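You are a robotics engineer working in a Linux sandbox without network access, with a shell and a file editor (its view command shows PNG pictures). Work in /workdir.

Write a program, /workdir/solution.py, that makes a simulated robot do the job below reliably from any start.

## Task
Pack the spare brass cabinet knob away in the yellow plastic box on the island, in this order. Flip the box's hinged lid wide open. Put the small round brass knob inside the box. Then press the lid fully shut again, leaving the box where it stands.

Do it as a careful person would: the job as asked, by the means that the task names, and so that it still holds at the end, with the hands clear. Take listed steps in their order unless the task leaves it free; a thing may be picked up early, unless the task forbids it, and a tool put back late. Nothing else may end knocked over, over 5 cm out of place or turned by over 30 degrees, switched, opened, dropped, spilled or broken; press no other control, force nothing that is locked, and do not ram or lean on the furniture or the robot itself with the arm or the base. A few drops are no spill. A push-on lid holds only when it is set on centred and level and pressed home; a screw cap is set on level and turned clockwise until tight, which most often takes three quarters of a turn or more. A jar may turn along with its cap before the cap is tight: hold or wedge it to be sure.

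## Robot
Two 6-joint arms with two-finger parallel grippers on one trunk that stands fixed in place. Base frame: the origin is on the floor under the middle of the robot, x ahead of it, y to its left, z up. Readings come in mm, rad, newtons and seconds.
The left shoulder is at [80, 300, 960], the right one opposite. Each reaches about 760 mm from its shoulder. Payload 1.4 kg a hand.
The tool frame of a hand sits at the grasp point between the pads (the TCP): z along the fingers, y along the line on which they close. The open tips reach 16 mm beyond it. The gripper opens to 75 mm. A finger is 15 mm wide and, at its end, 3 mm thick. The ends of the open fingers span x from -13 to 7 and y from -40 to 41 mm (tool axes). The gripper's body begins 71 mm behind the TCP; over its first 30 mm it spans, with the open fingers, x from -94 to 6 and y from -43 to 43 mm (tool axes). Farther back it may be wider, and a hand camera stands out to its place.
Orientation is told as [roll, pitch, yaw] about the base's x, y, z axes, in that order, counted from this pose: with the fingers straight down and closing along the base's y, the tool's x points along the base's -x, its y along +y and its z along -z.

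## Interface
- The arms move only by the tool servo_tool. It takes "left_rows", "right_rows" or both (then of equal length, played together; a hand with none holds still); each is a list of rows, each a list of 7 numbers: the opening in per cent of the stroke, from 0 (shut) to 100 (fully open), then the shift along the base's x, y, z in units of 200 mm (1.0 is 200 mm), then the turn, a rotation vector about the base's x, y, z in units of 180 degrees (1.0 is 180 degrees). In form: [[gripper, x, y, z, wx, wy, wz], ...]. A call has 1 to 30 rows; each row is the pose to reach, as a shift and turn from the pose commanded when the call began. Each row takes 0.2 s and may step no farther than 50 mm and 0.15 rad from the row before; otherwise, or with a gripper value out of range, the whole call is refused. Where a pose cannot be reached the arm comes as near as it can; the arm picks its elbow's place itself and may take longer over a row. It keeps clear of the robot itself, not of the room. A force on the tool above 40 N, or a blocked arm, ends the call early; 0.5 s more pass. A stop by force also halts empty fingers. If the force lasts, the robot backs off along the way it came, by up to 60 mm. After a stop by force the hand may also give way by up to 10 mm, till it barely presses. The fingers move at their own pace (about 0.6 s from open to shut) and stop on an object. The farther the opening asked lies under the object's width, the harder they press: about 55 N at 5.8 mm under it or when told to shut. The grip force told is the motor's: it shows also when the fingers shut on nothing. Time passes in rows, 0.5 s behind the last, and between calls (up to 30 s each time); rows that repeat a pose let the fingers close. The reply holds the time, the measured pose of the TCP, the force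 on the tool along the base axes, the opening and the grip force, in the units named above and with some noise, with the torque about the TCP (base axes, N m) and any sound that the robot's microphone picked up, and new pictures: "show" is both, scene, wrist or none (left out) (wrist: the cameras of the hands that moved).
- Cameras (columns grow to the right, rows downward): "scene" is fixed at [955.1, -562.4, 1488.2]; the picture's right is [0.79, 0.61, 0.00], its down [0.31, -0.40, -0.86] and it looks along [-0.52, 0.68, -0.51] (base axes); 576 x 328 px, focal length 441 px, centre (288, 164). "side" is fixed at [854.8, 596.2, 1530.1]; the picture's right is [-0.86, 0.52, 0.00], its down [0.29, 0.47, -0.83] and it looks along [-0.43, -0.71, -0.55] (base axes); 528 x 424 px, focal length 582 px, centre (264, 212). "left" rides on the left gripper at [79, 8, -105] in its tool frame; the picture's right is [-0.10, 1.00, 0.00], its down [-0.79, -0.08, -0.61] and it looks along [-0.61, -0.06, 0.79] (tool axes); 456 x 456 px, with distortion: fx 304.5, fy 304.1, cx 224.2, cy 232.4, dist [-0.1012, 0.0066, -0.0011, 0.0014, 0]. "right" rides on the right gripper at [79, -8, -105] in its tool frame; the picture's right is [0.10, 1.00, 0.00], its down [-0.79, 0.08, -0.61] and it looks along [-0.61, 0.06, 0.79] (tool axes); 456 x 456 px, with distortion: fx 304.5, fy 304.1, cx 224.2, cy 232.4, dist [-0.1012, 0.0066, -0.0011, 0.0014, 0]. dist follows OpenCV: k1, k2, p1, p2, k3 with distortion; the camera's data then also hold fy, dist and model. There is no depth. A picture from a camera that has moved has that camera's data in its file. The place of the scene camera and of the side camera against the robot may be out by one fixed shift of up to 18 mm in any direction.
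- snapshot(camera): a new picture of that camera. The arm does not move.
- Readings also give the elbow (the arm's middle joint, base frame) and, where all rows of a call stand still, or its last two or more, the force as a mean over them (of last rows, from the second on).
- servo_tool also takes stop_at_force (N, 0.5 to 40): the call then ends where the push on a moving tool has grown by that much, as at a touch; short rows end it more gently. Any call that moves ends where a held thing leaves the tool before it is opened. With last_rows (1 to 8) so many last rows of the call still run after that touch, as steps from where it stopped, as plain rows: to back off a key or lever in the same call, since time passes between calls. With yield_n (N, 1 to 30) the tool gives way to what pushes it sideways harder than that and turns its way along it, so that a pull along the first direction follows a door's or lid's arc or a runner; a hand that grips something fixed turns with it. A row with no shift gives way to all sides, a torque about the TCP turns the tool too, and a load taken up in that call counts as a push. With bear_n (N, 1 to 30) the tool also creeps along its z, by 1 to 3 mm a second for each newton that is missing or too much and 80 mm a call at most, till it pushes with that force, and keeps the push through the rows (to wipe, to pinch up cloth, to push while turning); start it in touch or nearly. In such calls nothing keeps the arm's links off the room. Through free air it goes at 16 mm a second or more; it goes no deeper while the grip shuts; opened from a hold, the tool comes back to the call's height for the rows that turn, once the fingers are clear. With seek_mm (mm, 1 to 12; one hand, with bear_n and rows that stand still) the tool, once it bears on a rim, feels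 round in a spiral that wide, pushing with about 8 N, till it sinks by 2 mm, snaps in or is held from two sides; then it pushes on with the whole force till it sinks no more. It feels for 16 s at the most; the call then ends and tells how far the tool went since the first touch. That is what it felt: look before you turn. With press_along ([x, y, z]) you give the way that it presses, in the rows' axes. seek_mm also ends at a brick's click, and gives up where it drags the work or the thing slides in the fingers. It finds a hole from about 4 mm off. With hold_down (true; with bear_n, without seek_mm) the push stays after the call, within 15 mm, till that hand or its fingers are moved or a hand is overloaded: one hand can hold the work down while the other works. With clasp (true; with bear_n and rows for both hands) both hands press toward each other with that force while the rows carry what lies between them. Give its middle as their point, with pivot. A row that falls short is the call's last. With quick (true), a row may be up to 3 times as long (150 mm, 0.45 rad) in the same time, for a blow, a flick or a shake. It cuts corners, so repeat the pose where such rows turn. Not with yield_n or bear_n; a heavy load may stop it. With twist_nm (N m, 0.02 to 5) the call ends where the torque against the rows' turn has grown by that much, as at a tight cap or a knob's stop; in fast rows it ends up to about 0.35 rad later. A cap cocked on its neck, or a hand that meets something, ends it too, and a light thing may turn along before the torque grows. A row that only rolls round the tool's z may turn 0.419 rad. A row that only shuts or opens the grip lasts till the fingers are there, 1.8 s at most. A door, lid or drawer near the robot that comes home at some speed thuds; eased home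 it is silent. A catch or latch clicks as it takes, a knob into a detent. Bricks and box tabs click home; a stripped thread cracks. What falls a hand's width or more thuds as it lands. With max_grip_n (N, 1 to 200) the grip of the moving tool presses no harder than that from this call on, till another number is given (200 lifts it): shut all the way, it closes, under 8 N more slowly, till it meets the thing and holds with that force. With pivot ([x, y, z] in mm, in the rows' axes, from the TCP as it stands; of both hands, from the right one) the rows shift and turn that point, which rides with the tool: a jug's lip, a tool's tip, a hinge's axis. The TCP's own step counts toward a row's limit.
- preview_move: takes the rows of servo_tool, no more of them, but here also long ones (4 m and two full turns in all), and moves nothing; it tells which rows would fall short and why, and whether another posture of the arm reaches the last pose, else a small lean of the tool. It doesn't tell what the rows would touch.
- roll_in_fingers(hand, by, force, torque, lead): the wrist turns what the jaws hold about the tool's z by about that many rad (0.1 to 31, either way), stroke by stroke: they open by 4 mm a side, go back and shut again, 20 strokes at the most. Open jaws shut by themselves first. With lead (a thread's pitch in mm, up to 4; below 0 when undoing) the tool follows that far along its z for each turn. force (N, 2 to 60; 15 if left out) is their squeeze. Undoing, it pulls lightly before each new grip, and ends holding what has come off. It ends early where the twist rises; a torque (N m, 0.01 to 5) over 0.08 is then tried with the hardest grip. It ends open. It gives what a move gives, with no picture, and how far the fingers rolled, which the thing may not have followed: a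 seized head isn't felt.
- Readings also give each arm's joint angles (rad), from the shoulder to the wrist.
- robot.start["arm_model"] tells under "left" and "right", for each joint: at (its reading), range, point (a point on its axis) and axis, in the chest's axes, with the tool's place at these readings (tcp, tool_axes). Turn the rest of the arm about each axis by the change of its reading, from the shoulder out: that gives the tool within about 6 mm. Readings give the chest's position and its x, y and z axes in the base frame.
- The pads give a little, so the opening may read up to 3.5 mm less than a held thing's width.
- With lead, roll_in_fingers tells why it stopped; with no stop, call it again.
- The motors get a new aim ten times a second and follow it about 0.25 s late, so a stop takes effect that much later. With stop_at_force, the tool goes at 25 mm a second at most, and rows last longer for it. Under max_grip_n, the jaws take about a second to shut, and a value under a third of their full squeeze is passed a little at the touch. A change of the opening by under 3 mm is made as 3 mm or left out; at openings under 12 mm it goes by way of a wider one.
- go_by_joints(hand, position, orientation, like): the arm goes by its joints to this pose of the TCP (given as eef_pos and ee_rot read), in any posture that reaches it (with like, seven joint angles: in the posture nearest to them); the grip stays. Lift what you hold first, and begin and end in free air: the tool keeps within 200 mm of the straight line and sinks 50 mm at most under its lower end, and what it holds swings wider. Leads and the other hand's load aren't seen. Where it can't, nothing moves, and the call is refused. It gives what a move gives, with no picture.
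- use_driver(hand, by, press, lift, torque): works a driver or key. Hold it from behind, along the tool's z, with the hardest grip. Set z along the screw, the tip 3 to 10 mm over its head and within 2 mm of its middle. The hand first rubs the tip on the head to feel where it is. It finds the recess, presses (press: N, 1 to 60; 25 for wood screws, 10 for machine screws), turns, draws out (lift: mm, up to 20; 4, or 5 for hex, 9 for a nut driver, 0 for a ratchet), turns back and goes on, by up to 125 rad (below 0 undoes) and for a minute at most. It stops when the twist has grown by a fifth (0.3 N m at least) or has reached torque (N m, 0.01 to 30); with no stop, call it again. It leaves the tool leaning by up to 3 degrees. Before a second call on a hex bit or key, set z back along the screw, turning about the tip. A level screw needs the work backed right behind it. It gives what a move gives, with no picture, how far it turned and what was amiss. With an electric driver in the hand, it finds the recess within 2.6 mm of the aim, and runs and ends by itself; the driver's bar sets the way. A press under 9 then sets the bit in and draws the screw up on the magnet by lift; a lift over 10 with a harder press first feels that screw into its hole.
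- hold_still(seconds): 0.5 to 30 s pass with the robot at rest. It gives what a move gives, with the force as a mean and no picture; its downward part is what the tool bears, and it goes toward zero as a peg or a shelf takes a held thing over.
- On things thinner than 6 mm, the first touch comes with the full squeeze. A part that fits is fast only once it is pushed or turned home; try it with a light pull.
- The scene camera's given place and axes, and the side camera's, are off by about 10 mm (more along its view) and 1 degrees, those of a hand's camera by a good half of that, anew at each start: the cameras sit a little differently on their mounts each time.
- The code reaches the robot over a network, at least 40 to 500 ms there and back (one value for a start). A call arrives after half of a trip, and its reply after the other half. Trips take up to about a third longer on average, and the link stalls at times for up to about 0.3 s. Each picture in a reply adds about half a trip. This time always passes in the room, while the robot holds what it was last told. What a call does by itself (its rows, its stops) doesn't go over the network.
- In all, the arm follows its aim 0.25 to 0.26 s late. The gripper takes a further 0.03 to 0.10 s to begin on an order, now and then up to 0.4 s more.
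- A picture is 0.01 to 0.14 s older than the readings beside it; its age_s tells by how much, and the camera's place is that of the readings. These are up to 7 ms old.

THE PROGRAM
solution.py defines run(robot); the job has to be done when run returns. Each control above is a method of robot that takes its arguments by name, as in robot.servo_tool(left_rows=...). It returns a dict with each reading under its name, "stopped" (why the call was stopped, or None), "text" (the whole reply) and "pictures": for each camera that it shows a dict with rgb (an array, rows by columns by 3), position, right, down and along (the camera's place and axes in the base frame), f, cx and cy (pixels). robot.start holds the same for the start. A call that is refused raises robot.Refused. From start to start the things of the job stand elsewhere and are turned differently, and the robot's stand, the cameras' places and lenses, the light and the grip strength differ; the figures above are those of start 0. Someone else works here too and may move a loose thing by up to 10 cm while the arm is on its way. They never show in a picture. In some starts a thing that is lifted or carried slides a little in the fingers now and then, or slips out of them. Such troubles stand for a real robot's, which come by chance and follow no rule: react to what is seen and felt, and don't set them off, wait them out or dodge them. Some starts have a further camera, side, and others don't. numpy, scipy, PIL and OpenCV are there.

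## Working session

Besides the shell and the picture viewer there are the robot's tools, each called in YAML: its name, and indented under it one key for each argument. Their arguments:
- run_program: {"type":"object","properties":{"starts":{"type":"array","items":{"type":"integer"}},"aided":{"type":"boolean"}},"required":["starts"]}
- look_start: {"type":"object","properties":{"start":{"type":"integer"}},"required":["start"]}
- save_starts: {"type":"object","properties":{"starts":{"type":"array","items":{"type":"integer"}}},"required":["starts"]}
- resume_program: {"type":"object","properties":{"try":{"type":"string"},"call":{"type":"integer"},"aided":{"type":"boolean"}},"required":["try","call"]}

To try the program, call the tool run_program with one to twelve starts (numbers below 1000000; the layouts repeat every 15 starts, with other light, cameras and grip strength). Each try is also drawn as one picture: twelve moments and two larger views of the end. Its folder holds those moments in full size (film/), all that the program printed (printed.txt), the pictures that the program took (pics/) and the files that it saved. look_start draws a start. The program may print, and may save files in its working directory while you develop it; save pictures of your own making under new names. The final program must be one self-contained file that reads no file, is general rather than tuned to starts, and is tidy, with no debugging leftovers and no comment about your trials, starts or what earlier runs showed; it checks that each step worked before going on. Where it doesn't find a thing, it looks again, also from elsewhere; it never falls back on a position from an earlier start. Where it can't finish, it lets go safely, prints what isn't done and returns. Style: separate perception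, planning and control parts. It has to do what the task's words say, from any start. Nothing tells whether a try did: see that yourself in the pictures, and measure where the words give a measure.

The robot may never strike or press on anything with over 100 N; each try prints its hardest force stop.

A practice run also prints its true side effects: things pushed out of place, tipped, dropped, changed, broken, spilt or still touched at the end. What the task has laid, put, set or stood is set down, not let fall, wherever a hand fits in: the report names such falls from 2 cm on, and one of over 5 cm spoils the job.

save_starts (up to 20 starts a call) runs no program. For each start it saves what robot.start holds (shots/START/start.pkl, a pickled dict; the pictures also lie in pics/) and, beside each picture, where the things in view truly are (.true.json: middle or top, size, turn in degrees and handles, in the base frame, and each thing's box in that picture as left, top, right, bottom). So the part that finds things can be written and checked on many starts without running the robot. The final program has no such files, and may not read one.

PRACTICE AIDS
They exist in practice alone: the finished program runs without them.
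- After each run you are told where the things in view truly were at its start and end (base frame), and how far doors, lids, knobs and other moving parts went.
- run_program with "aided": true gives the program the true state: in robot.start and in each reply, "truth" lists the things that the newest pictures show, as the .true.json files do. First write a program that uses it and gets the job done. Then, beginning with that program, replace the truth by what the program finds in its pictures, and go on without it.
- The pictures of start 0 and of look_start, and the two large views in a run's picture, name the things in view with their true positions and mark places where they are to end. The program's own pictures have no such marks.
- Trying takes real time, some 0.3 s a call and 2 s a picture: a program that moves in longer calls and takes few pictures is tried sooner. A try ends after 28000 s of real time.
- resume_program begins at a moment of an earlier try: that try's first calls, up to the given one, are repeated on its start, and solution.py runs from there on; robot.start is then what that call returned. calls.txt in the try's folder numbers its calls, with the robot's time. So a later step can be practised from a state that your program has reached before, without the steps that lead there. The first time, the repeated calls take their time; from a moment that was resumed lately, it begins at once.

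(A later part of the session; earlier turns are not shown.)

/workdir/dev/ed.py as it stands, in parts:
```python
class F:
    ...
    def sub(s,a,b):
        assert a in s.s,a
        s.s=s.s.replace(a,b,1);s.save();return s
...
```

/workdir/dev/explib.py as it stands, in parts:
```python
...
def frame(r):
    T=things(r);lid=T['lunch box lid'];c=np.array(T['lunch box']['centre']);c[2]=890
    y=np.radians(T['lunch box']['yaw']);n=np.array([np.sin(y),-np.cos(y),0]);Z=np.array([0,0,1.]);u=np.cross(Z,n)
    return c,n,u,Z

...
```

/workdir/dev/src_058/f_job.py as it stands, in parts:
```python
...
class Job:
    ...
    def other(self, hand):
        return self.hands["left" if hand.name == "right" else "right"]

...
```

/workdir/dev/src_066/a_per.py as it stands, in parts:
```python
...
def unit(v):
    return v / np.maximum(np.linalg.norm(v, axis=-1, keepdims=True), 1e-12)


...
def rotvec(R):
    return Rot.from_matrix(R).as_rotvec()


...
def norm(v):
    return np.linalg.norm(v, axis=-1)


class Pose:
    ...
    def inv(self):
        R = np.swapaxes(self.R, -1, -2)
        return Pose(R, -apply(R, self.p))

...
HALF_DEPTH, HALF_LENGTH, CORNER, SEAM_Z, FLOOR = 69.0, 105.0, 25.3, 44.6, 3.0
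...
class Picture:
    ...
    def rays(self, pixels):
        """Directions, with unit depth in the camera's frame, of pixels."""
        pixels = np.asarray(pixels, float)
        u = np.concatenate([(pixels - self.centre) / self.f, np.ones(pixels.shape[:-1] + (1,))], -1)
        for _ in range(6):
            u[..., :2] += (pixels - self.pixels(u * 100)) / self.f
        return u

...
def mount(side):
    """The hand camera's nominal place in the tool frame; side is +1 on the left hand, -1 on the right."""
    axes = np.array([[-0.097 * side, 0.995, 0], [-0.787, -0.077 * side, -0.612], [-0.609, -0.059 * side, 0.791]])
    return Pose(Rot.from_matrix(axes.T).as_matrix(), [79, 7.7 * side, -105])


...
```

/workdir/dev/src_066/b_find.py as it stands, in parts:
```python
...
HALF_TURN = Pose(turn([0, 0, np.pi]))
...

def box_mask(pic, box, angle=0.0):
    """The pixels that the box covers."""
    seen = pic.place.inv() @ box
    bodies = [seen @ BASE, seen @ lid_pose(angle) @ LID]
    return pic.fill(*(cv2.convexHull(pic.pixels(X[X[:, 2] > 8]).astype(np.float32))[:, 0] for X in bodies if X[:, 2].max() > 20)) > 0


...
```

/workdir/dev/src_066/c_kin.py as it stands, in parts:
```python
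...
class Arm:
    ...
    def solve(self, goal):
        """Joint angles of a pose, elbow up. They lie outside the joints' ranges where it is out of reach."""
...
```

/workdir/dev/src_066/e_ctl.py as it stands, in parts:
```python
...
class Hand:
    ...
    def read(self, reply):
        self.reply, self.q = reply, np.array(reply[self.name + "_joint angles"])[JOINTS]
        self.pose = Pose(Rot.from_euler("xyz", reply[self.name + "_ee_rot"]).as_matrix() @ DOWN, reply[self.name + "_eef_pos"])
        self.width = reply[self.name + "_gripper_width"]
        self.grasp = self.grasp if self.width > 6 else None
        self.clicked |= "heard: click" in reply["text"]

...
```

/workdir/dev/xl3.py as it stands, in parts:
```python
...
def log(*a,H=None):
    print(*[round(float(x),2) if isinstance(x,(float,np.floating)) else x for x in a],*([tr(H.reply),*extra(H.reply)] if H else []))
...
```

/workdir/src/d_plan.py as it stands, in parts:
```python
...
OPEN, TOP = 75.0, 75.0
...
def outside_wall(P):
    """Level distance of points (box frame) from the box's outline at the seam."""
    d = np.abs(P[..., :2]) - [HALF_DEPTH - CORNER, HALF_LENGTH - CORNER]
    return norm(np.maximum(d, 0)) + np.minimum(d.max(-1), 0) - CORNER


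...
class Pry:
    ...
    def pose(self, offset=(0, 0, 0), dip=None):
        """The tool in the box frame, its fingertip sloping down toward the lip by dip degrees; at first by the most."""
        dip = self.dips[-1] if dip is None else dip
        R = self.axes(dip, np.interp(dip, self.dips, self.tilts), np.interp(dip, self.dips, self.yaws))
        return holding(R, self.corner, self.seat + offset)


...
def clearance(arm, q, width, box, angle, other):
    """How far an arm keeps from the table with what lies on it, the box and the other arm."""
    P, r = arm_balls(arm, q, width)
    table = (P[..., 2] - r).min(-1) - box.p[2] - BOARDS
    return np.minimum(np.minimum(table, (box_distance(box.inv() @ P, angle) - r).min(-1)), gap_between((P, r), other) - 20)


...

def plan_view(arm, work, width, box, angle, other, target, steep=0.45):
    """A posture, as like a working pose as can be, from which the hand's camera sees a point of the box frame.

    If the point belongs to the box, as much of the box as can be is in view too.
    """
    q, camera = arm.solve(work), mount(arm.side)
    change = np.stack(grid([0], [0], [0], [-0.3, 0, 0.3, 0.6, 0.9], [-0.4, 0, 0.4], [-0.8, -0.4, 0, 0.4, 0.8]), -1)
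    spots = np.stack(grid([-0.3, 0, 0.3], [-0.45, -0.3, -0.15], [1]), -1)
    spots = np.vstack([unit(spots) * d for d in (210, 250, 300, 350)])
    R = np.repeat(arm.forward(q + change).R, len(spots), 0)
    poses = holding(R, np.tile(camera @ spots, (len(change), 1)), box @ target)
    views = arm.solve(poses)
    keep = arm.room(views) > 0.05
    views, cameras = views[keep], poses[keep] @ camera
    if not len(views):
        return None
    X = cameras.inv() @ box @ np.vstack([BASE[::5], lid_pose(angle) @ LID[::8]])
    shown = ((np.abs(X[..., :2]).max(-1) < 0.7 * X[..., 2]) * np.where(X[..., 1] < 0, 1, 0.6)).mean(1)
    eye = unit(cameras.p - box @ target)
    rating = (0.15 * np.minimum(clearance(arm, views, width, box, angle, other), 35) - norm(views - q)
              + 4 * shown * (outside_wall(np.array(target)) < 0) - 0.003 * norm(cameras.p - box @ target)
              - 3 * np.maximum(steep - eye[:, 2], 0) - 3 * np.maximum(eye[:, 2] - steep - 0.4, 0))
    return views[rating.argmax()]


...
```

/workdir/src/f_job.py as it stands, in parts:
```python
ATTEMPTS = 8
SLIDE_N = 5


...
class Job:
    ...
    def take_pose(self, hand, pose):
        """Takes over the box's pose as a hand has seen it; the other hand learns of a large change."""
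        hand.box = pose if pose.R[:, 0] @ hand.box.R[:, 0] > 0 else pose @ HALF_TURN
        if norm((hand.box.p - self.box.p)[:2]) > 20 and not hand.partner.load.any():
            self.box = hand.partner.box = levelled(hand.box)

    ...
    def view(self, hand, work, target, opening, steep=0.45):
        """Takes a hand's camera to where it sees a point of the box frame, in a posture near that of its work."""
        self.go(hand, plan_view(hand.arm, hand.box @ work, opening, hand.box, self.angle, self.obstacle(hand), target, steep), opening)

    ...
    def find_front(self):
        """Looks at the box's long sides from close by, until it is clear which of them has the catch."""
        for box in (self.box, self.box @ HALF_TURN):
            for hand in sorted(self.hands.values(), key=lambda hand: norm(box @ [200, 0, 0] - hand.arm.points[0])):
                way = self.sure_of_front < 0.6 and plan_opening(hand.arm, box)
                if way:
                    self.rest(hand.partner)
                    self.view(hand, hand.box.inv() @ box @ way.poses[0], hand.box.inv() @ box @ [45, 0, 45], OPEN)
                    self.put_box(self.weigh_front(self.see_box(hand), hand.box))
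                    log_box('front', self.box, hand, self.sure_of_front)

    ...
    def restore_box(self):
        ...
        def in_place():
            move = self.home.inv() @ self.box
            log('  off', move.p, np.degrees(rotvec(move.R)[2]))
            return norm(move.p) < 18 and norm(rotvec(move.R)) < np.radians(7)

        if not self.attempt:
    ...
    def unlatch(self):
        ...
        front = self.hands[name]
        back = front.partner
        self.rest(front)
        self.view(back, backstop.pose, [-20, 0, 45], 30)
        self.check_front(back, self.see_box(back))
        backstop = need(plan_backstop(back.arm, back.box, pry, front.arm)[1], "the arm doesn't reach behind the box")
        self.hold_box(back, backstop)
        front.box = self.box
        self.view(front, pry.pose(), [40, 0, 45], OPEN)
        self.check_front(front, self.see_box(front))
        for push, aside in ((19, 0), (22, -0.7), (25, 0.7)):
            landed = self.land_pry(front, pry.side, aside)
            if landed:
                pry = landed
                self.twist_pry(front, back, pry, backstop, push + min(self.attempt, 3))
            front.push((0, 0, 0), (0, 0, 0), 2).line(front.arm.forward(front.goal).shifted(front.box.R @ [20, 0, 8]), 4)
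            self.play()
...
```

run_program:
  starts: [1,13,14,12]
  aided: true

```text
start 1: the program ran to its end; ended at 466 s after 224 calls; force stops 0; side effects: none; picture: runs/069_start1/film.png
truly, at the start (base frame, mm): lunch box lid middle [487.0, 127.0, 957.0], turned to -0.0 degrees (shut 0.0, open 105.0); brass cabinet knob middle [563.0, -275.0, 903.0], turned 121.0 degrees; lunch box middle [489.0, 128.0, 911.0], turned -68.0 degrees; shelf edge with loose banding middle [710.0, 350.0, 899.0], turned 90.0 degrees; undrilled drawer front middle [740.0, -320.0, 899.0], turned 88.0 degrees
truly, at the end (base frame, mm): lunch box lid middle [495.0, 144.0, 957.0], turned to -0.0 degrees (shut 0.0, open 105.0); brass cabinet knob middle [489.0, 153.0, 907.0], turned 172.0 degrees; lunch box middle [498.0, 144.0, 912.0], turned -90.0 degrees; shelf edge with loose banding middle [710.0, 350.0, 899.0], turned 90.0 degrees; undrilled drawer front middle [740.0, -320.0, 899.0], turned 88.0 degrees
truly, parts that move: lunch box lid turns from 0 (shut) to 105 (open) degrees: -0 at the start, -0 to 105 on the way, -0 at the end
slid [-12.3 -11.5   0. ] -21.62 [(2.7, array([  30., -104.,   36.])), (2.7, array([ 30., 104.,  36.]))]  |box 8,15,1 -21d lid -0.0
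LAYOUT 1 [497. 143.] 181 90.8
slid [0. 0. 0.] -12.0 [(2.7, array([  30., -104.,   36.])), (2.7, array([ 30., 104.,  36.]))]  |box 2,2,0 -10d lid -0.0
pried 19 3.2  |box -2,1,0 -8d lid 2.3
pack_knob: stopped in row 21 (right hand): the held thing left the tool; the commanded pose is now the measured one
  failed  |box 1,0,0 -8d lid 105.0
REALIGN right True [-1.  -2.4 -0.5]
REALIGN left True [ 0.5  0.1 -0.1]
slid [0.9 0.3 0. ] 7.76 [(2.7, array([  30., -104.,   36.])), (2.7, array([ 30., 104.,  36.]))]  |box 1,1,0 -1d lid -0.0
Done: the knob is in the box and the lid is latched.
END  |box 1,1,0 -1d lid -0.0

start 13: the program ran to its end; ended at 485 s after 223 calls; force stops 0; side effects: none; picture: runs/069_start13/film.png
truly, at the start (base frame, mm): lunch box lid middle [589.0, 83.0, 957.0], turned to -0.0 degrees (shut 0.0, open 105.0); brass cabinet knob middle [652.0, -89.0, 903.0], turned -84.0 degrees; lunch box middle [591.0, 82.0, 911.0], turned -117.0 degrees; shelf edge with loose banding middle [810.0, 350.0, 899.0], turned 90.0 degrees; undrilled drawer front middle [840.0, -320.0, 899.0], turned 88.0 degrees
truly, at the end (base frame, mm): lunch box lid middle [590.0, 115.0, 957.0], turned to -0.0 degrees (shut 0.0, open 105.0); brass cabinet knob middle [592.0, 86.0, 907.0], turned -17.0 degrees; lunch box middle [593.0, 114.0, 912.0], turned -94.0 degrees
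truly, parts that move: lunch box lid turns from 0 (shut) to 105 (open) degrees: -0 at the start, -0 to 105 on the way, -0 at the end
slid [  9.3 -29.4   0. ] 26.89 [(2.1, array([  30., -104.,   36.])), (2.7, array([ 30., 104.,  36.]))]  |box 3,30,1 25d lid -0.0
LAYOUT 13 [594. 112.] 178 69.7
slid [0. 0. 0.] -32.0 [(1.9, array([  30., -104.,   36.])), (2.7, array([ 30., 104.,  36.]))]  |box 9,2,0 -25d lid -0.0
ready_box: the box hasn't come within reach
  failed  |box 9,2,0 -25d lid -0.0
slid [0. 0. 0.] -12.0 [(1.4, array([  30., -104.,   36.])), (2.7, array([ 30., 104.,  36.]))]  |box 13,0,0 -35d lid -0.0
pried 19 3.27  |box 14,0,0 -35d lid 2.4
slid [15.7  8.9  0. ] 33.7 [(1.3, array([  30., -104.,   36.])), (2.7, array([ 30., 104.,  36.]))]  |box -1,2,0 -2d lid -0.0
Done: the knob is in the box and the lid is latched.
END  |box -1,2,0 -2d lid -0.0

start 14: the program ran to its end; ended at 663 s after 287 calls; force stops 0; side effects: lunch box was pushed out of place; picture: runs/069_start14/film.png
truly, at the start (base frame, mm): lunch box lid middle [498.0, 218.0, 957.0], turned to -0.0 degrees (shut 0.0, open 105.0); brass cabinet knob middle [486.0, -21.0, 903.0], turned -25.0 degrees; lunch box middle [499.0, 220.0, 911.0], turned -31.0 degrees
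truly, at the end (base frame, mm): lunch box lid middle [491.0, 206.0, 957.0], turned to -0.0 degrees (shut 0.0, open 105.0); brass cabinet knob middle [494.0, 215.0, 907.0], turned -6.0 degrees; lunch box middle [491.0, 209.0, 912.0], turned 1.0 degrees; shelf edge with loose banding middle [760.0, 400.0, 899.0], turned 90.0 degrees
truly, parts that move: lunch box lid turns from 0 (shut) to 105 (open) degrees: -0 at the start, -0 to 105 on the way, -0 at the end
slid [-2.1 -3.2  0. ] 21.82 [(2.3, array([-68., -52.,  36.])), (2.7, array([ 68., -52.,  36.]))]  |box -6,-4,1 18d lid -0.0
slid [-0.3 -2.5  0. ] 26.82 [(2.6, array([-68., -52.,  36.])), (2.7, array([ 68., -52.,  36.]))]  |box -19,-13,1 30d lid -0.0
slid [-9.5 10.8  0. ] 14.24 [(2.7, array([-68., -52.,  36.])), (2.7, array([ 68., -52.,  36.]))]  |box -12,-13,1 37d lid -0.0
slid [-9.6  4.   0. ] 8.25 [(2.7, array([-68., -52.,  36.])), (2.7, array([ 68., -52.,  36.]))]  |box -10,-9,1 40d lid -0.0
slid [-4.3  2.2  0. ] 4.85 [(2.7, array([-68., -52.,  36.])), (2.7, array([ 68., -52.,  36.]))]  |box -7,-9,1 39d lid -0.0
LAYOUT 14 [492. 211.] 278 274.5
slid [0. 0. 0.] -12.0 [(2.7, array([-68., -52.,  36.])), (2.7, array([ 68., -52.,  36.]))]  |box 3,-1,0 -11d lid -0.0
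pried 19 3.64  |box 3,-2,0 -11d lid 2.5
pack_knob: the knob has moved
  failed  |box 3,1,0 -11d lid 105.0
slid [-4.4 -9.5  0. ] 11.73 [(2.7, array([-68., -52.,  36.])), (2.7, array([ 68., -52.,  36.]))]  |box -1,-2,0 -7d lid -0.0
restore_box: the box is not back in its place
  failed  |box -1,-2,0 -7d lid -0.0
Done: the knob is in the box and the lid is latched.
END  |box -1,-2,0 -7d lid -0.0

start 12: the program ran to its end; ended at 1006 s after 397 calls; force stops 0; side effects: lunch box was pushed out of place; picture: runs/069_start12/film.png
truly, at the start (base frame, mm): lunch box lid middle [519.0, -78.0, 957.0], turned to -0.0 degrees (shut 0.0, open 105.0); brass cabinet knob middle [451.0, -317.0, 903.0], turned 156.0 degrees; lunch box middle [519.0, -75.0, 911.0], turned 9.0 degrees; shelf edge with loose banding middle [710.0, 300.0, 899.0], turned 90.0 degrees; undrilled drawer front middle [740.0, -370.0, 899.0], turned 88.0 degrees
truly, at the end (base frame, mm): lunch box lid middle [519.0, -69.0, 957.0], turned to -0.0 degrees (shut 0.0, open 105.0); lunch box middle [520.0, -71.0, 912.0], turned -154.0 degrees; shelf edge with loose banding middle [710.0, 300.0, 899.0], turned 90.0 degrees; undrilled drawer front middle [740.0, -370.0, 899.0], turned 88.0 degrees
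truly, parts that move: lunch box lid turns from 0 (shut) to 105 (open) degrees: -0 at the start, -0 to 105 on the way, -0 at the end; right pull hole mark slides from 0 (shut) to 18 (open) mm: 0 at the start, 0 to 0 on the way, 0 at the end
slid [-16.3  18.5   0. ] 13.97 [(2.7, array([-68., -52.,  36.])), (2.7, array([ 68., -52.,  36.]))]  |box 18,17,1 12d lid -0.0
LAYOUT 12 [537. -58.] 291 133.8
open_lid: the catch is on the box's other side
  failed  |box 0,0,0 0d lid -0.0
slid [0. 0. 0.] -12.0 [(2.7, array([-68., -52.,  36.])), (2.6, array([ 68., -52.,  36.]))]  |box 0,2,0 -11d lid -0.0
pried 19 3.3  |box 1,1,0 -9d lid 2.5
slid [ 4.1 -3.6  0. ] -42.71 [(2.5, array([-68., -52.,  36.])), (2.7, array([ 68., -52.,  36.]))]  |box 3,20,-1 -36d lid -0.0
restore_box: the box is not back in its place
  failed  |box 3,20,-1 -36d lid -0.0
slid [ 9.3 -1.6  0. ] -35.86 [(2.0, array([-68., -52.,  36.])), (2.7, array([ 68., -52.,  36.]))]  |box 10,22,0 -62d lid -0.0
restore_box: the box is not back in its place
  failed  |box 10,22,0 -62d lid -0.0
slid [13.9  2.9  0. ] -39.15 [(2.7, array([  30., -104.,   36.])), (1.5, array([ 30., 104.,  36.]))]  |box 0,13,0 -95d lid -0.0
restore_box: the box is not back in its place
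  failed  |box 0,13,0 -95d lid -0.0
slid [ 8.9 11.5  0. ] -42.28 [(2.5, array([  30., -104.,   36.])), (2.6, array([ 30., 104.,  36.]))]  |box 0,8,0 -129d lid -0.0
restore_box: the box is not back in its place
  failed  |box 0,8,0 -129d lid -0.0
slid [ 2.1 12.1  0. ] -24.93 [(2.0, array([  30., -104.,   36.])), (2.7, array([ 30., 104.,  36.]))]  |box 1,0,0 -150d lid -0.0
restore_box: the box is not back in its place
  failed  |box 1,0,0 -150d lid -0.0
slid [ 0.6 18.1  0. ] -28.97 [(2.7, array([68., 52., 36.])), (2.0, array([-68.,  52.,  36.]))]  |box -19,-13,0 -170d lid -0.0
restore_box: the box is not back in its place
  failed  |box -19,-13,0 -170d lid -0.0
slid [-2.6 -5.4  0. ] -8.99 [(2.7, array([68., 52., 36.])), (2.5, array([-68.,  52.,  36.]))]  |box -17,-13,0 -175d lid -0.0
Done: the knob is in the box and the lid is latched.
END  |box -17,-13,0 -175d lid -0.0
```

```bash
cd /workdir && grep -A0 "lags\|^slid\|off" runs/069_start14/log.txt | cut -c1-140; grep -B1 -A12 LAYOUT runs/069_start12/log.txt | cut -c1-140; grep "lags\|^slid\|ease" runs/069_start13/log.txt | cut -c1-120
```

```text
   lags [4.6 0.4 0. ] [ 8.9 -0.3  0. ]  |box -11,-5,1 14d lid -0.0
   lags [1.3 1.4 0. ] [0.8 1.4 0. ]  |box -4,-5,1 17d lid -0.0
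   lags [0.1 0.1 0. ] [0.4 0.1 0. ]  |box -3,-4,1 17d lid -0.0
slid [-2.1 -3.2  0. ] 21.82 [(2.3, array([-68., -52.,  36.])), (2.7, array([ 68., -52.,  36.]))]  |box -6,-4,1 18d lid -0.0
--
   lags [-1.6 -3.4  0. ] [14.  -2.2  0. ]  |box -23,-14,1 26d lid -0.0
   lags [ 0.2 -0.1  0. ] [0.8 0.  0. ]  |box -21,-15,1 28d lid -0.0
   lags [0.3 0.1 0. ] [0.8 0.2 0. ]  |box -20,-14,1 29d lid -0.0
slid [-0.3 -2.5  0. ] 26.82 [(2.6, array([-68., -52.,  36.])), (2.7, array([ 68., -52.,  36.]))]  |box -19,-13,1 30d lid -0.0
--
   lags [-0.6 -2.2  0. ] [12.3 -1.5  0. ]  |box -16,-14,1 32d lid -0.0
   lags [-0.1 -0.3  0. ] [ 0.3 -0.2  0. ]  |box -11,-13,1 36d lid -0.0
   lags [0.9 0.1 0. ] [0. 0. 0.]  |box -11,-13,1 37d lid -0.0
slid [-9.5 10.8  0. ] 14.24 [(2.7, array([-68., -52.,  36.])), (2.7, array([ 68., -52.,  36.]))]  |box -12,-13,1 37d lid -0.0
--
   lags [ 2.6 -0.1  0. ] [9.4 1.  0. ]  |box -11,-10,1 38d lid -0.0
   lags [ 0.3 -0.5  0. ] [ 2.5 -0.1  0. ]  |box -8,-9,1 39d lid -0.0
   lags [-0.8 -0.8  0. ] [ 0.6 -0.6  0. ]  |box -7,-8,1 39d lid -0.0
slid [-9.6  4.   0. ] 8.25 [(2.7, array([-68., -52.,  36.])), (2.7, array([ 68., -52.,  36.]))]  |box -10,-9,1 40d lid -0.0
--
   lags [ 2.9 -0.3  0. ] [8.6 0.3 0. ]  |box -9,-8,1 39d lid -0.0
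   lags [-0.2 -1.1  0. ] [ 4.3 -0.5  0. ]  |box -8,-8,1 38d lid -0.0
   lags [ 0.9 -0.4  0. ] [ 0.5 -0.5  0. ]  |box -7,-8,1 39d lid -0.0
slid [-4.3  2.2  0. ] 4.85 [(2.7, array([-68., -52.,  36.])), (2.7, array([ 68., -52.,  36.]))]  |box -7,-9,1 39d lid -0.0
--
   lags [6.3 1.7 0. ] [2.2 2.1 0. ]  |box 1,-1,0 -10d lid -0.0
   lags [2.1 0.9 0. ] [2.1 0.9 0. ]  |box 3,-1,0 -11d lid -0.0
   lags [ 0.1 -0.1  0. ] [ 0.3 -0.1  0. ]  |box 4,-1,0 -12d lid -0.0
slid [0. 0. 0.] -12.0 [(2.7, array([-68., -52.,  36.])), (2.7, array([ 68., -52.,  36.]))]  |box 3,-1,0 -11d lid -0.0
--
  off [6.2 8.4 0. ] -11.73
   lags [ 0.5 -1.3  0. ] [ 7.2 -1.1  0. ]  |box -2,-1,0 -8d lid -0.0
   lags [2.7 0.8 0. ] [3.  0.8 0. ]  |box -1,-2,0 -7d lid -0.0
   lags [-0.2  0.6  0. ] [-0.6  0.6  0. ]  |box 1,-2,0 -7d lid -0.0
slid [-4.4 -9.5  0. ] 11.73 [(2.7, array([-68., -52.,  36.])), (2.7, array([ 68., -52.,  36.]))]  |box -1,-2,0 -7d lid -0.0
--
  off [9.  4.3 0. ] -7.03
--
  off [8.3 3.5 0. ] -6.9
front [ 1.8 -3.7] -0.01 0.36
LAYOUT 12 [537. -58.] 291 133.8
edges [np.float64(332.0), np.float64(352.0)]
== get_ready 135.8
box [  1.5 -13.3] -179.94 0.78 53 0.05 0.0
box [13.5 13.7] 178.67 0.86 107 0.05 0.0
front [ 2.2 -2.1] -179.94 0.05
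front [1.1 0.5] 179.13 0.05
== find_box 171.1
  ease 0.98
== ready_box 171.1
  peaks [(0.36, array([ 450., -312.,  890.])), (0.11, array([744., 174., 890.]))]
  closer [ 447.2 -312.8  890. ] [ 446.3 -312.7  890.9]
== ready_knob 180.8
   lags [4.6 0.7 0. ] [5.9 0.7 0. ]  |box 1,30,1 24d lid -0.0
   lags [ 0.  -0.6  0. ] [-1.5 -0.6  0. ]  |box 7,31,4 25d t3 lid -0.0
   lags [-0.1 -0.1  0. ] [-1.7 -0.1  0. ]  |box 7,31,4 25d t3 lid -0.0
slid [  9.3 -29.4   0. ] 26.89 [(2.1, array([  30., -104.,   36.])), (2.7, array([ 30., 104.,  36.]))]  |box 3,30,1 25d 
  ease -inf
   lags [ 4.1 -0.3  0. ] [-4.1  5.   0. ]  |box 10,1,0 -23d lid -0.0
   lags [0.4 0.1 0. ] [-1.3  1.3  0. ]  |box 11,2,0 -25d lid -0.0
   lags [0.4 0.1 0. ] [ 0.7 -0.1  0. ]  |box 11,2,0 -25d lid -0.0
slid [0. 0. 0.] -32.0 [(1.9, array([  30., -104.,   36.])), (2.7, array([ 30., 104.,  36.]))]  |box 9,2,0 -25d lid -0.0
  ease 0.12
   lags [ 3.2 -0.7  0. ] [-4.7  5.7  0. ]  |box 14,1,0 -33d lid -0.0
   lags [-0.2  1.7  0. ] [0.8 0.8 0. ]  |box 14,1,0 -35d lid -0.0
   lags [-0.1  1.4  0. ] [1.3 0.1 0. ]  |box 13,1,0 -36d lid -0.0
slid [0. 0. 0.] -12.0 [(1.4, array([  30., -104.,   36.])), (2.7, array([ 30., 104.,  36.]))]  |box 13,0,0 -35d lid -0.0
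   lags [5.1 0.4 0. ] [6.  0.3 0. ]  |box -5,3,0 -4d lid -0.0
   lags [ 0.3 -0.7  0. ] [-0.5 -0.6  0. ]  |box 0,3,3 -4d t3 lid -0.0
   lags [-0.2  0.3  0. ] [0.4 0.3 0. ]  |box 1,3,2 -3d t3 lid -0.0
slid [15.7  8.9  0. ] 33.7 [(1.3, array([  30., -104.,   36.])), (2.7, array([ 30., 104.,  36.]))]  |box -1,2,0 -2d lid 
```

```bash
cd /workdir && grep -n "snapshot" runs/069_start12/calls.txt | sed -n 8,26p | cut -c1-100; ls runs/069_start12/pics | grep png | sed -n 12,34p | tr '\n' ' '; cat dev/mm.py
```

```text
21:21 56.9 s snapshot
34:34 85.9 s snapshot
36:36 89.6 s snapshot
38:38 96.0 s snapshot
42:42 110.6 s snapshot
51:51 132.2 s snapshot
54:54 136.3 s snapshot
55:55 137.9 s snapshot
56:56 139.5 s snapshot
58:58 143.6 s snapshot
62:62 156.8 s snapshot
66:66 171.5 s snapshot
68:68 178.3 s snapshot
70:70 181.2 s snapshot
72:72 187.8 s snapshot
80:80 206.1 s snapshot
85:85 220.9 s snapshot
87:87 225.7 s snapshot
90:90 236.7 s snapshot
028_right.png 045_scene.png 047_right.png 050_right.png 056_left.png 067_scene.png 070_left.png 071_right.png 072_scene.png 074_right.png 080_left.png 085_right.png 088_scene.png 090_right.png 092_right.png 102_left.png 109_scene.png 111_right.png 115_left.png 123_right.png 135_scene.png 137_right.png 139_right.png import sys,cv2,numpy as np,glob
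# mm.py run cols size name...
run,c,S=sys.argv[1],int(sys.argv[2]),int(sys.argv[3]);ims=[]
for n in sys.argv[4:]:
    f=sorted(glob.glob(f'/workdir/runs/{run}/{n}*.png') if '/' in n else glob.glob(f'/workdir/runs/{run}/pics/{n}*.png'))[0]
    im=cv2.imread(f);k=S/max(im.shape[:2]);im=cv2.resize(im,None,fx=k,fy=k,interpolation=cv2.INTER_AREA if k<1 else cv2.INTER_CUBIC)
    t=np.zeros((S,S,3),np.uint8);t[:im.shape[0],:im.shape[1]]=im[:S,:S];cv2.putText(t,f.split('/')[-1][:-4],(2,12),0,0.45,(255,0,255),1);ims.append(t)
while len(ims)%c: ims.append(0*ims[0])
cv2.imwrite('/workdir/dev/m.png',np.vstack([np.hstack(ims[i:i+c]) for i in range(0,len(ims),c)]))
```

```bash
cd /workdir && python3 dev/mm.py 069_start12 4 380 074 080 085 102
```

```text
(no output)
```

View /workdir/dev/m.png

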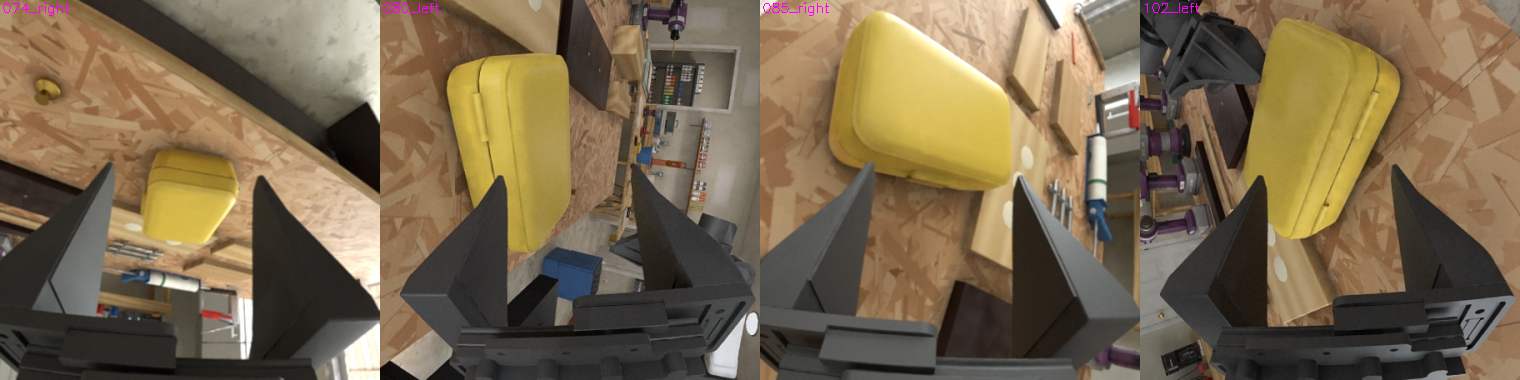

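```bash
cd /workdir && python3 - <<'EOF'
exec(open('dev/ed.py').read())
f=F('d_plan.py')
f.sub('''def plan_view(arm, work, width, box, angle, other, target, steep=0.45):
    """A posture, as like a working pose as can be, from which the hand's camera sees a point of the box frame.

    If the point belongs to the box, as much of the box as can be is in view too.
    """
    q, camera = arm.solve(work), mount(arm.side)
''','''FRONT = np.array([(45, 0, 45), (HALF_DEPTH, -50, 30), (HALF_DEPTH, 50, 30)])  # what has to be seen of the box's front


def plan_view(arm, work, width, box, angle, other, targets, steep=0.45):
    """A posture, as like a working pose as can be, from which the hand's camera sees points of the box frame.

    It aims at the first of them. If that belongs to the box, as much of the box as can be is in view too.
    """
    q, camera, target = arm.solve(work), mount(arm.side), np.atleast_2d(targets)[0]
''')
f.sub('''    eye = unit(cameras.p - box @ target)
    rating = (0.15 * np.minimum(clearance(arm, views, width, box, angle, other), 35) - norm(views - q)
              + 4 * shown * (outside_wall(np.array(target)) < 0)''','''    eye, rays = unit(cameras.p - box @ target), cameras.inv() @ box @ np.atleast_2d(targets)[1:]
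    behind_fingers = ((rays[..., 1] > -0.17 * rays[..., 2]) & (np.abs(rays[..., 0]) > 0.2 * rays[..., 2])).any(1)
    rating = (0.15 * np.minimum(clearance(arm, views, width, box, angle, other), 35) - norm(views - q) - 1.5 * behind_fingers
              + 4 * shown * (outside_wall(target) < 0)''')
f=F('f_job.py')
f.sub("hand.box.inv() @ box @ [45, 0, 45], OPEN)","hand.box.inv() @ box @ FRONT, OPEN)")
f.sub("self.view(front, pry.pose(), [40, 0, 45], OPEN)","self.view(front, pry.pose(), FRONT, OPEN)")
f.sub('''            move = self.home.inv() @ self.box
            log('  off', move.p, np.degrees(rotvec(move.R)[2]))
            return norm(move.p) < 18 and norm(rotvec(move.R)) < np.radians(7)
''','''            self.home = facing_like(self.home, self.box)
            move = self.home.inv() @ self.box
            log('  off', move.p, np.degrees(rotvec(move.R)[2]))
            return norm(move.p) < 18 and norm(rotvec(move.R)) < np.radians(8)
''')
f.sub("hand.box = pose if pose.R[:, 0] @ hand.box.R[:, 0] > 0 else pose @ HALF_TURN","hand.box = facing_like(pose, hand.box)")
f.sub("SLIDE_N = 5\n","SLIDE_N = 6\n")
f=F('b_find.py')
f.sub('''def box_mask(''','''def facing_like(box, other):
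    """A pose of the box, with front and back swapped if that makes it more like another."""
    return box if box.R[:, 0] @ other.R[:, 0] > 0 else box @ HALF_TURN


def box_mask(''')
EOF
sed -i 's/^TARGET=.*/TARGET={10:(520,60,186),7:(610,100,168),12:(535,-60,292),3:(505,160,68),5:(560,60,268),6:(470,20,172),9:(545,-40,190),2:(520,170,120)}/' dev/x3.py; sh dev/mk.sh x3
```

```text
(no output)
```

run_program:
  starts: [10,7,3,5,9,27]
  aided: true

```text
start 10: the program ran to its end; ended at 422 s after 187 calls; force stops 0; side effects: none; picture: runs/070_start10/film.png
truly, at the start (base frame, mm): lunch box lid middle [518.0, 81.0, 957.0], turned to -0.0 degrees (shut 0.0, open 105.0); brass cabinet knob middle [486.0, -77.0, 903.0], turned -112.0 degrees; lunch box middle [520.0, 82.0, 911.0], turned -65.0 degrees; shelf edge with loose banding middle [710.0, 350.0, 899.0], turned 90.0 degrees; undrilled drawer front middle [740.0, -320.0, 899.0], turned 88.0 degrees
truly, at the end (base frame, mm): lunch box lid middle [509.0, 49.0, 957.0], turned to -0.0 degrees (shut 0.0, open 105.0); brass cabinet knob middle [497.0, 48.0, 907.0], turned -145.0 degrees; lunch box middle [512.0, 50.0, 912.0], turned -83.0 degrees; shelf edge with loose banding middle [710.0, 350.0, 899.0], turned 90.0 degrees; undrilled drawer front middle [740.0, -320.0, 899.0], turned 88.0 degrees
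truly, parts that move: lunch box lid turns from 0 (shut) to 105 (open) degrees: -0 at the start, -0 to 105 on the way, -0 at the end
slid [21.1 25.8  0. ] -20.56 [(2.7, array([  30., -104.,   36.])), (2.5, array([ 30., 104.,  36.]))]  |box -8,-29,1 -19d lid -0.0
LAYOUT 10 [512.  53.] 186 65.3
slid [0. 0. 0.] 32.0 [(2.7, array([  30., -104.,   36.])), (2.3, array([ 30., 104.,  36.]))]  |box 4,1,0 28d lid -0.0
pried 19 2.66  |box 3,-1,0 29d lid 2.4
slid [3.8 0.7 0. ] -29.88 [(2.7, array([  30., -104.,   36.])), (2.2, array([ 30., 104.,  36.]))]  |box 0,-3,0 1d lid -0.0
Done: the knob is in the box and the lid is latched.
END  |box 0,-3,0 1d lid -0.0

start 7: the program crashed; ended at 7 s after 6 calls; force stops 0; side effects: none; picture: runs/070_start7/film.png
truly, at the start (base frame, mm): lunch box lid middle [620.0, 90.0, 957.0], turned to -0.0 degrees (shut 0.0, open 105.0); brass cabinet knob middle [512.0, -326.0, 903.0], turned -98.0 degrees; lunch box middle [622.0, 88.0, 911.0], turned -129.0 degrees; shelf edge with loose banding middle [810.0, 250.0, 899.0], turned 90.0 degrees
truly, at the end (base frame, mm): lunch box lid middle [620.0, 90.0, 957.0], turned to -0.0 degrees (shut 0.0, open 105.0); brass cabinet knob middle [512.0, -326.0, 903.0], turned -98.0 degrees; lunch box middle [622.0, 88.0, 911.0], turned -129.0 degrees
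truly, parts that move: lunch box lid turns from 0 (shut) to 105 (open) degrees: -0 at the start, -0 to -0 on the way, -0 at the end
Traceback (most recent call last):
  File "solution.py", line 1986, in run
    job.slide_box(between(job.box,goal,90,0.75)[0])
    ~~~~~~~~~~~~~^^^^^^^^^^^^^^^^^^^^^^^^^^^^^^^^^^
  File "solution.py", line 1547, in slide_box
    pairs = list(zip(self.hands.values(), need(plan_sliding(self.arms, self.box, move), "the arms don't reach round the box")))
                                          ~~~~^^^^^^^^^^^^^^^^^^^^^^^^^^^^^^^^^^^^^^^^^^^^^^^^^^^^^^^^^^^^^^^^^^^^^^^^^^^^^^^
  File "solution.py", line 1294, in need
    raise Failed(trouble)
<run_path>.Failed: the arms don't reach round the box

start 3: the program ran to its end; ended at 431 s after 201 calls; force stops 0; side effects: none; picture: runs/070_start3/film.png
truly, at the start (base frame, mm): lunch box lid middle [493.0, 148.0, 957.0], turned to -0.0 degrees (shut 0.0, open 105.0); brass cabinet knob middle [545.0, -100.0, 903.0], turned 18.0 degrees; lunch box middle [493.0, 145.0, 911.0], turned 173.0 degrees; shelf edge with loose banding middle [710.0, 350.0, 899.0], turned 90.0 degrees; undrilled drawer front middle [740.0, -320.0, 899.0], turned 88.0 degrees
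truly, at the end (base frame, mm): lunch box lid middle [518.0, 161.0, 957.0], turned to -0.0 degrees (shut 0.0, open 105.0); brass cabinet knob middle [515.0, 159.0, 907.0], turned 25.0 degrees; lunch box middle [517.0, 159.0, 912.0], turned 164.0 degrees; shelf edge with loose banding middle [710.0, 350.0, 899.0], turned 90.0 degrees; undrilled drawer front middle [740.0, -320.0, 899.0], turned 88.0 degrees
truly, parts that move: lunch box lid turns from 0 (shut) to 105 (open) degrees: -0 at the start, -0 to 105 on the way, -0 at the end
slid [ 19.1 -14.3   0. ] -14.91 [(2.6, array([68., 52., 36.])), (2.7, array([-68.,  52.,  36.]))]  |box 18,18,1 -12d lid -0.0
LAYOUT 3 [511. 163.] 71 77.4
slid [0. 0. 0.] 12.0 [(2.6, array([68., 52., 36.])), (2.7, array([-68.,  52.,  36.]))]  |box -3,-2,0 10d lid -0.0
pried 19 4.4  |box -3,-1,0 10d lid 2.5
slid [ 3.7 -6.7  0. ] -9.4 [(2.7, array([68., 52., 36.])), (2.7, array([-68.,  52.,  36.]))]  |box 6,-4,0 3d lid -0.0
Done: the knob is in the box and the lid is latched.
END  |box 6,-4,0 3d lid -0.0

start 5: the program ran to its end; ended at 439 s after 177 calls; force stops 0; side effects: lunch box was pushed out of place; picture: runs/070_start5/film.png
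truly, at the start (base frame, mm): lunch box lid middle [535.0, 6.0, 957.0], turned to -0.0 degrees (shut 0.0, open 105.0); brass cabinet knob middle [534.0, -195.0, 903.0], turned -131.0 degrees; lunch box middle [536.0, 8.0, 911.0], turned -32.0 degrees
truly, at the end (base frame, mm): lunch box lid middle [563.0, 79.0, 957.0], turned to -0.0 degrees (shut 0.0, open 105.0); brass cabinet knob middle [529.0, 82.0, 907.0], turned -124.0 degrees; lunch box middle [563.0, 81.0, 912.0], turned -5.0 degrees; shelf edge with loose banding middle [760.0, 350.0, 899.0], turned 90.0 degrees
truly, parts that move: lunch box lid turns from 0 (shut) to 105 (open) degrees: -0 at the start, -0 to 105 on the way, -0 at the end
slid [-58.6  -6.    0. ] 30.32 [(2.5, array([-68., -52.,  36.])), (2.7, array([ 68., -52.,  36.]))]  |box 20,48,1 25d lid -0.0
slid [-15.8   2.1   0. ] 6.92 [(2.7, array([-68., -52.,  36.])), (2.7, array([ 68., -52.,  36.]))]  |box 22,60,1 30d lid -0.0
LAYOUT 5 [558.  68.] 268 149.1
pried 19 2.94  |box -1,-2,0 -2d lid 2.5
Done: the knob is in the box and the lid is latched.
END  |box 5,13,0 -3d lid -0.0

start 9: the program ran to its end; ended at 486 s after 219 calls; force stops 0; side effects: lunch box was pushed out of place; picture: runs/070_start9/film.png
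truly, at the start (base frame, mm): lunch box lid middle [529.0, 27.0, 957.0], turned to -0.0 degrees (shut 0.0, open 105.0); brass cabinet knob middle [437.0, -201.0, 903.0], turned 1.0 degrees; lunch box middle [531.0, 29.0, 911.0], turned -53.0 degrees
truly, at the end (base frame, mm): lunch box lid middle [538.0, -38.0, 957.0], turned to -0.0 degrees (shut 0.0, open 105.0); brass cabinet knob middle [524.0, 11.0, 907.0], turned 48.0 degrees; lunch box middle [541.0, -37.0, 912.0], turned -80.0 degrees; shelf edge with loose banding middle [760.0, 350.0, 899.0], turned 90.0 degrees
truly, parts that move: lunch box lid turns from 0 (shut) to 105 (open) degrees: -0 at the start, -0 to 105 on the way, -0 at the end
slid [31.8 54.2  0. ] -27.19 [(2.7, array([  30., -104.,   36.])), (2.2, array([ 30., 104.,  36.]))]  |box 10,-65,1 -26d lid -0.0
LAYOUT 9 [541. -36.] 191 90.9
slid [0. 0. 0.] 12.0 [(2.7, array([  30., -104.,   36.])), (2.5, array([ 30., 104.,  36.]))]  |box 3,1,0 8d lid -0.0
pried 19 3.5  |box 3,0,0 8d lid 2.3
pack_knob: the fingers missed the knob
  failed  |box 4,1,0 8d lid 105.0
slid [3.3 0.1 0. ] -8.19 [(2.7, array([  30., -104.,   36.])), (2.6, array([ 30., 104.,  36.]))]  |box 0,-1,0 -1d lid -0.0
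Done: the knob is in the box and the lid is latched.
END  |box 0,-1,0 -1d lid -0.0

start 27: the program ran to its end; ended at 782 s after 340 calls; force stops 0; side effects: lunch box was pushed out of place; picture: runs/070_start27/film.png
truly, at the start (base frame, mm): lunch box lid middle [519.0, -78.0, 957.0], turned to -0.0 degrees (shut 0.0, open 105.0); brass cabinet knob middle [451.0, -317.0, 903.0], turned 156.0 degrees; lunch box middle [519.0, -75.0, 911.0], turned 9.0 degrees; shelf edge with loose banding middle [710.0, 300.0, 899.0], turned 90.0 degrees; undrilled drawer front middle [740.0, -370.0, 899.0], turned 88.0 degrees
truly, at the end (base frame, mm): lunch box lid middle [576.0, -40.0, 957.0], turned to -0.0 degrees (shut 0.0, open 105.0); brass cabinet knob middle [553.0, -41.0, 907.0], turned -179.0 degrees; lunch box middle [575.0, -38.0, 912.0], turned 21.0 degrees; shelf edge with loose banding middle [710.0, 300.0, 899.0], turned 90.0 degrees; undrilled drawer front middle [740.0, -370.0, 899.0], turned 88.0 degrees
truly, parts that move: lunch box lid turns from 0 (shut) to 105 (open) degrees: -0 at the start, -0 to 105 on the way, -0 at the end; right pull hole mark slides from 0 (shut) to 18 (open) mm: 0 at the start, 0 to 0 on the way, 0 at the end
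slid [-11.9  13.6   0. ] 12.46 [(2.7, array([-68., -52.,  36.])), (2.7, array([ 68., -52.,  36.]))]  |box 13,9,1 10d lid -0.0
slid [-11.7  36.3   0. ] 2.98 [(2.7, array([-68., -52.,  36.])), (2.6, array([ 68., -52.,  36.]))]  |box 37,23,1 8d lid -0.0
slid [-7.3  9.8  0. ] 5.07 [(2.7, array([-68., -52.,  36.])), (2.6, array([ 68., -52.,  36.]))]  |box 38,27,1 11d lid -0.0
LAYOUT 12 [557. -48.] 290 187.6
slid [0. 0. 0.] -12.0 [(2.7, array([-68., -52.,  36.])), (2.6, array([ 68., -52.,  36.]))]  |box 0,0,0 -10d lid -0.0
pried 19 0.42  |box 3,1,0 -7d lid -0.0
pried 22 0.58  |box -4,-5,0 -13d lid -0.0
pried 25 3.66  |box -2,-4,0 -12d lid 2.5
slid [ 5.3 -8.9  0. ] 14.24 [(2.7, array([-68., -52.,  36.])), (2.6, array([ 68., -52.,  36.]))]  |box -9,-12,0 1d lid -0.0
restore_box: the box is not back in its place
  failed  |box -9,-12,0 1d lid -0.0
slid [-12.8  49.6   0. ] -0.11 [(2.7, array([-68., -52.,  36.])), (2.6, array([ 68., -52.,  36.]))]  |box 12,6,0 -1d lid -0.0
restore_box: the box is not back in its place
  failed  |box 12,6,0 -1d lid -0.0
slid [-4.6 22.5  0. ] 1.68 [(2.7, array([-68., -52.,  36.])), (2.6, array([ 68., -52.,  36.]))]  |box 18,10,0 1d lid -0.0
Done: the knob is in the box and the lid is latched.
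END  |box 18,10,0 1d lid -0.0
```

```bash
cd /workdir && grep "^box\|^front\|off \|^slid\|LAYOUT\|miss\|pinned\|unlatch\|pried" runs/070_start27/log.txt | cut -c1-130; grep -B8 -A3 "missed the knob" runs/070_start9/log.txt | cut -c1-170
```

```text
box [-28.  -17.8] 179.77 0.96 82 0.1 0.0
box [13.4 10.7] 178.09 0.91 116 0.1 0.0
front [4.6 1.1] 0.54 0.68
slid [-11.9  13.6   0. ] 12.46 [(2.7, array([-68., -52.,  36.])), (2.7, array([ 68., -52.,  36.]))]  |box 13,9,1 10d lid -0.0
box [-27.5 -16.9] 0.02 0.99 86 0.84 0.0
slid [-11.7  36.3   0. ] 2.98 [(2.7, array([-68., -52.,  36.])), (2.6, array([ 68., -52.,  36.]))]  |box 37,23,1 8d lid -0.0
box [-28.2 -17.8] -0.07 0.91 79 1.0 0.0
slid [-7.3  9.8  0. ] 5.07 [(2.7, array([-68., -52.,  36.])), (2.6, array([ 68., -52.,  36.]))]  |box 38,27,1 11d lid -0.0
box [-28.3 -17.5] 0.09 0.94 82 1.16 0.0
LAYOUT 12 [557. -48.] 290 187.6
box [-27.7 -17.4] -0.37 0.94 82 0.12 0.0
front [-1.1 -5.5] -0.76 0.4
front [3.8 0.4] 1.0 1.36
slid [0. 0. 0.] -12.0 [(2.7, array([-68., -52.,  36.])), (2.6, array([ 68., -52.,  36.]))]  |box 0,0,0 -10d lid -0.0
box [-27.3 -17.4] -0.53 0.92 80 1.51 0.0
box [14.   8.4] -1.92 0.94 111 1.51 0.0
unlatch right -1 57.0 13.0 room 0.77 spare 162 lead 77 gap 37 w 44.0 skew 0
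pinned [ 0.9 -1.  -6.2]  |box 1,-2,0 -10d lid -0.0
  miss [ 0.6 -4.6 -5.9] 21.0 28.0  |box 1,-2,0 -10d lid -0.0
  miss [-0.1 -0.   1.2] 21.0 28.0  |box 3,0,0 -8d lid -0.0
pried 19 0.42  |box 3,1,0 -7d lid -0.0
  miss [ 0.6 -8.6 -9.4] 21.0 28.0  |box 3,1,0 -7d lid -0.0
  miss [ 0.7 -5.1 -7.4] 21.0 28.0  |box 3,1,0 -7d lid -0.0
  miss [ 1.4 -3.8 -4. ] 21.0 28.0  |box 3,0,0 -7d lid -0.0
  miss [ 0.9 -1.  -0.3] 21.0 28.0  |box 3,0,0 -7d lid -0.0
pried 22 0.58  |box -4,-5,0 -13d lid -0.0
  miss [-0.4 -1.6 -3.7] 21.0 22.0  |box -4,-5,0 -13d lid -0.0
  miss [-0.8  1.4  1.1] 21.0 22.0  |box -3,-5,0 -13d lid -0.0
pried 25 3.66  |box -2,-4,0 -12d lid 2.5
box [-26.9 -18.2] 0.33 0.97 84 2.0 0.0
box [14.   8.7] -1.24 0.91 109 2.0 0.0
  off [-3. 10.  0.] -14.24
slid [ 5.3 -8.9  0. ] 14.24 [(2.7, array([-68., -52.,  36.])), (2.6, array([ 68., -52.,  36.]))]  |box -9,-12,0 1d lid -0.0
box [-28.1 -17.1] -0.21 1.0 87 2.0 0.0
  off [ 12.8 -48.8   0. ] -0.21
box [-28.8 -17.4] 0.11 0.98 85 2.0 0.0
  off [ 12.9 -49.6   0. ] 0.11
slid [-12.8  49.6   0. ] -0.11 [(2.7, array([-68., -52.,  36.])), (2.6, array([ 68., -52.,  36.]))]  |box 12,6,0 -1d lid -0.0
box [-27.9 -17.2] 0.3 0.98 86 2.0 0.0
  off [  3.7 -22.6   0. ] -1.7
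box [-27.9 -17.4] 0.32 0.95 84 2.0 0.0
  off [  3.9 -22.7   0. ] -1.68
slid [-4.6 22.5  0. ] 1.68 [(2.7, array([-68., -52.,  36.])), (2.6, array([ 68., -52.,  36.]))]  |box 18,10,0 1d lid -0.0
box [-28.2 -16.5] 0.2 0.99 87 2.0 0.0
  off [  1.4 -15.6   0. ] 0.21
  swung  |box 4,1,0 8d lid 105.0
lid 105.64 0.04  |box 4,1,0 8d lid 105.0
== open_lid 277.0
  closer [ 441.2 -217.1  890. ] [ 434.1 -219.6  898.3]
pack right r 3.17 room 0.23 spare 75 clear 65 low 86 tilt 14 z [-0.
  at knob [-1.6 -1.6 21.4]  |box 4,1,0 8d lid 105.0
  at knob [-1.7 -2.   1.5]  |box 4,1,0 8d lid 105.0
  grip 0.0  |box 4,1,0 8d lid 105.0
pack_knob: the fingers missed the knob
  failed  |box 4,1,0 8d lid 105.0
box [ 6.4 -4. ] -0.95 0.94 117 2.0 1.83
box [ -5.6 -13.9] 0.37 0.74 75 2.0 1.83
```

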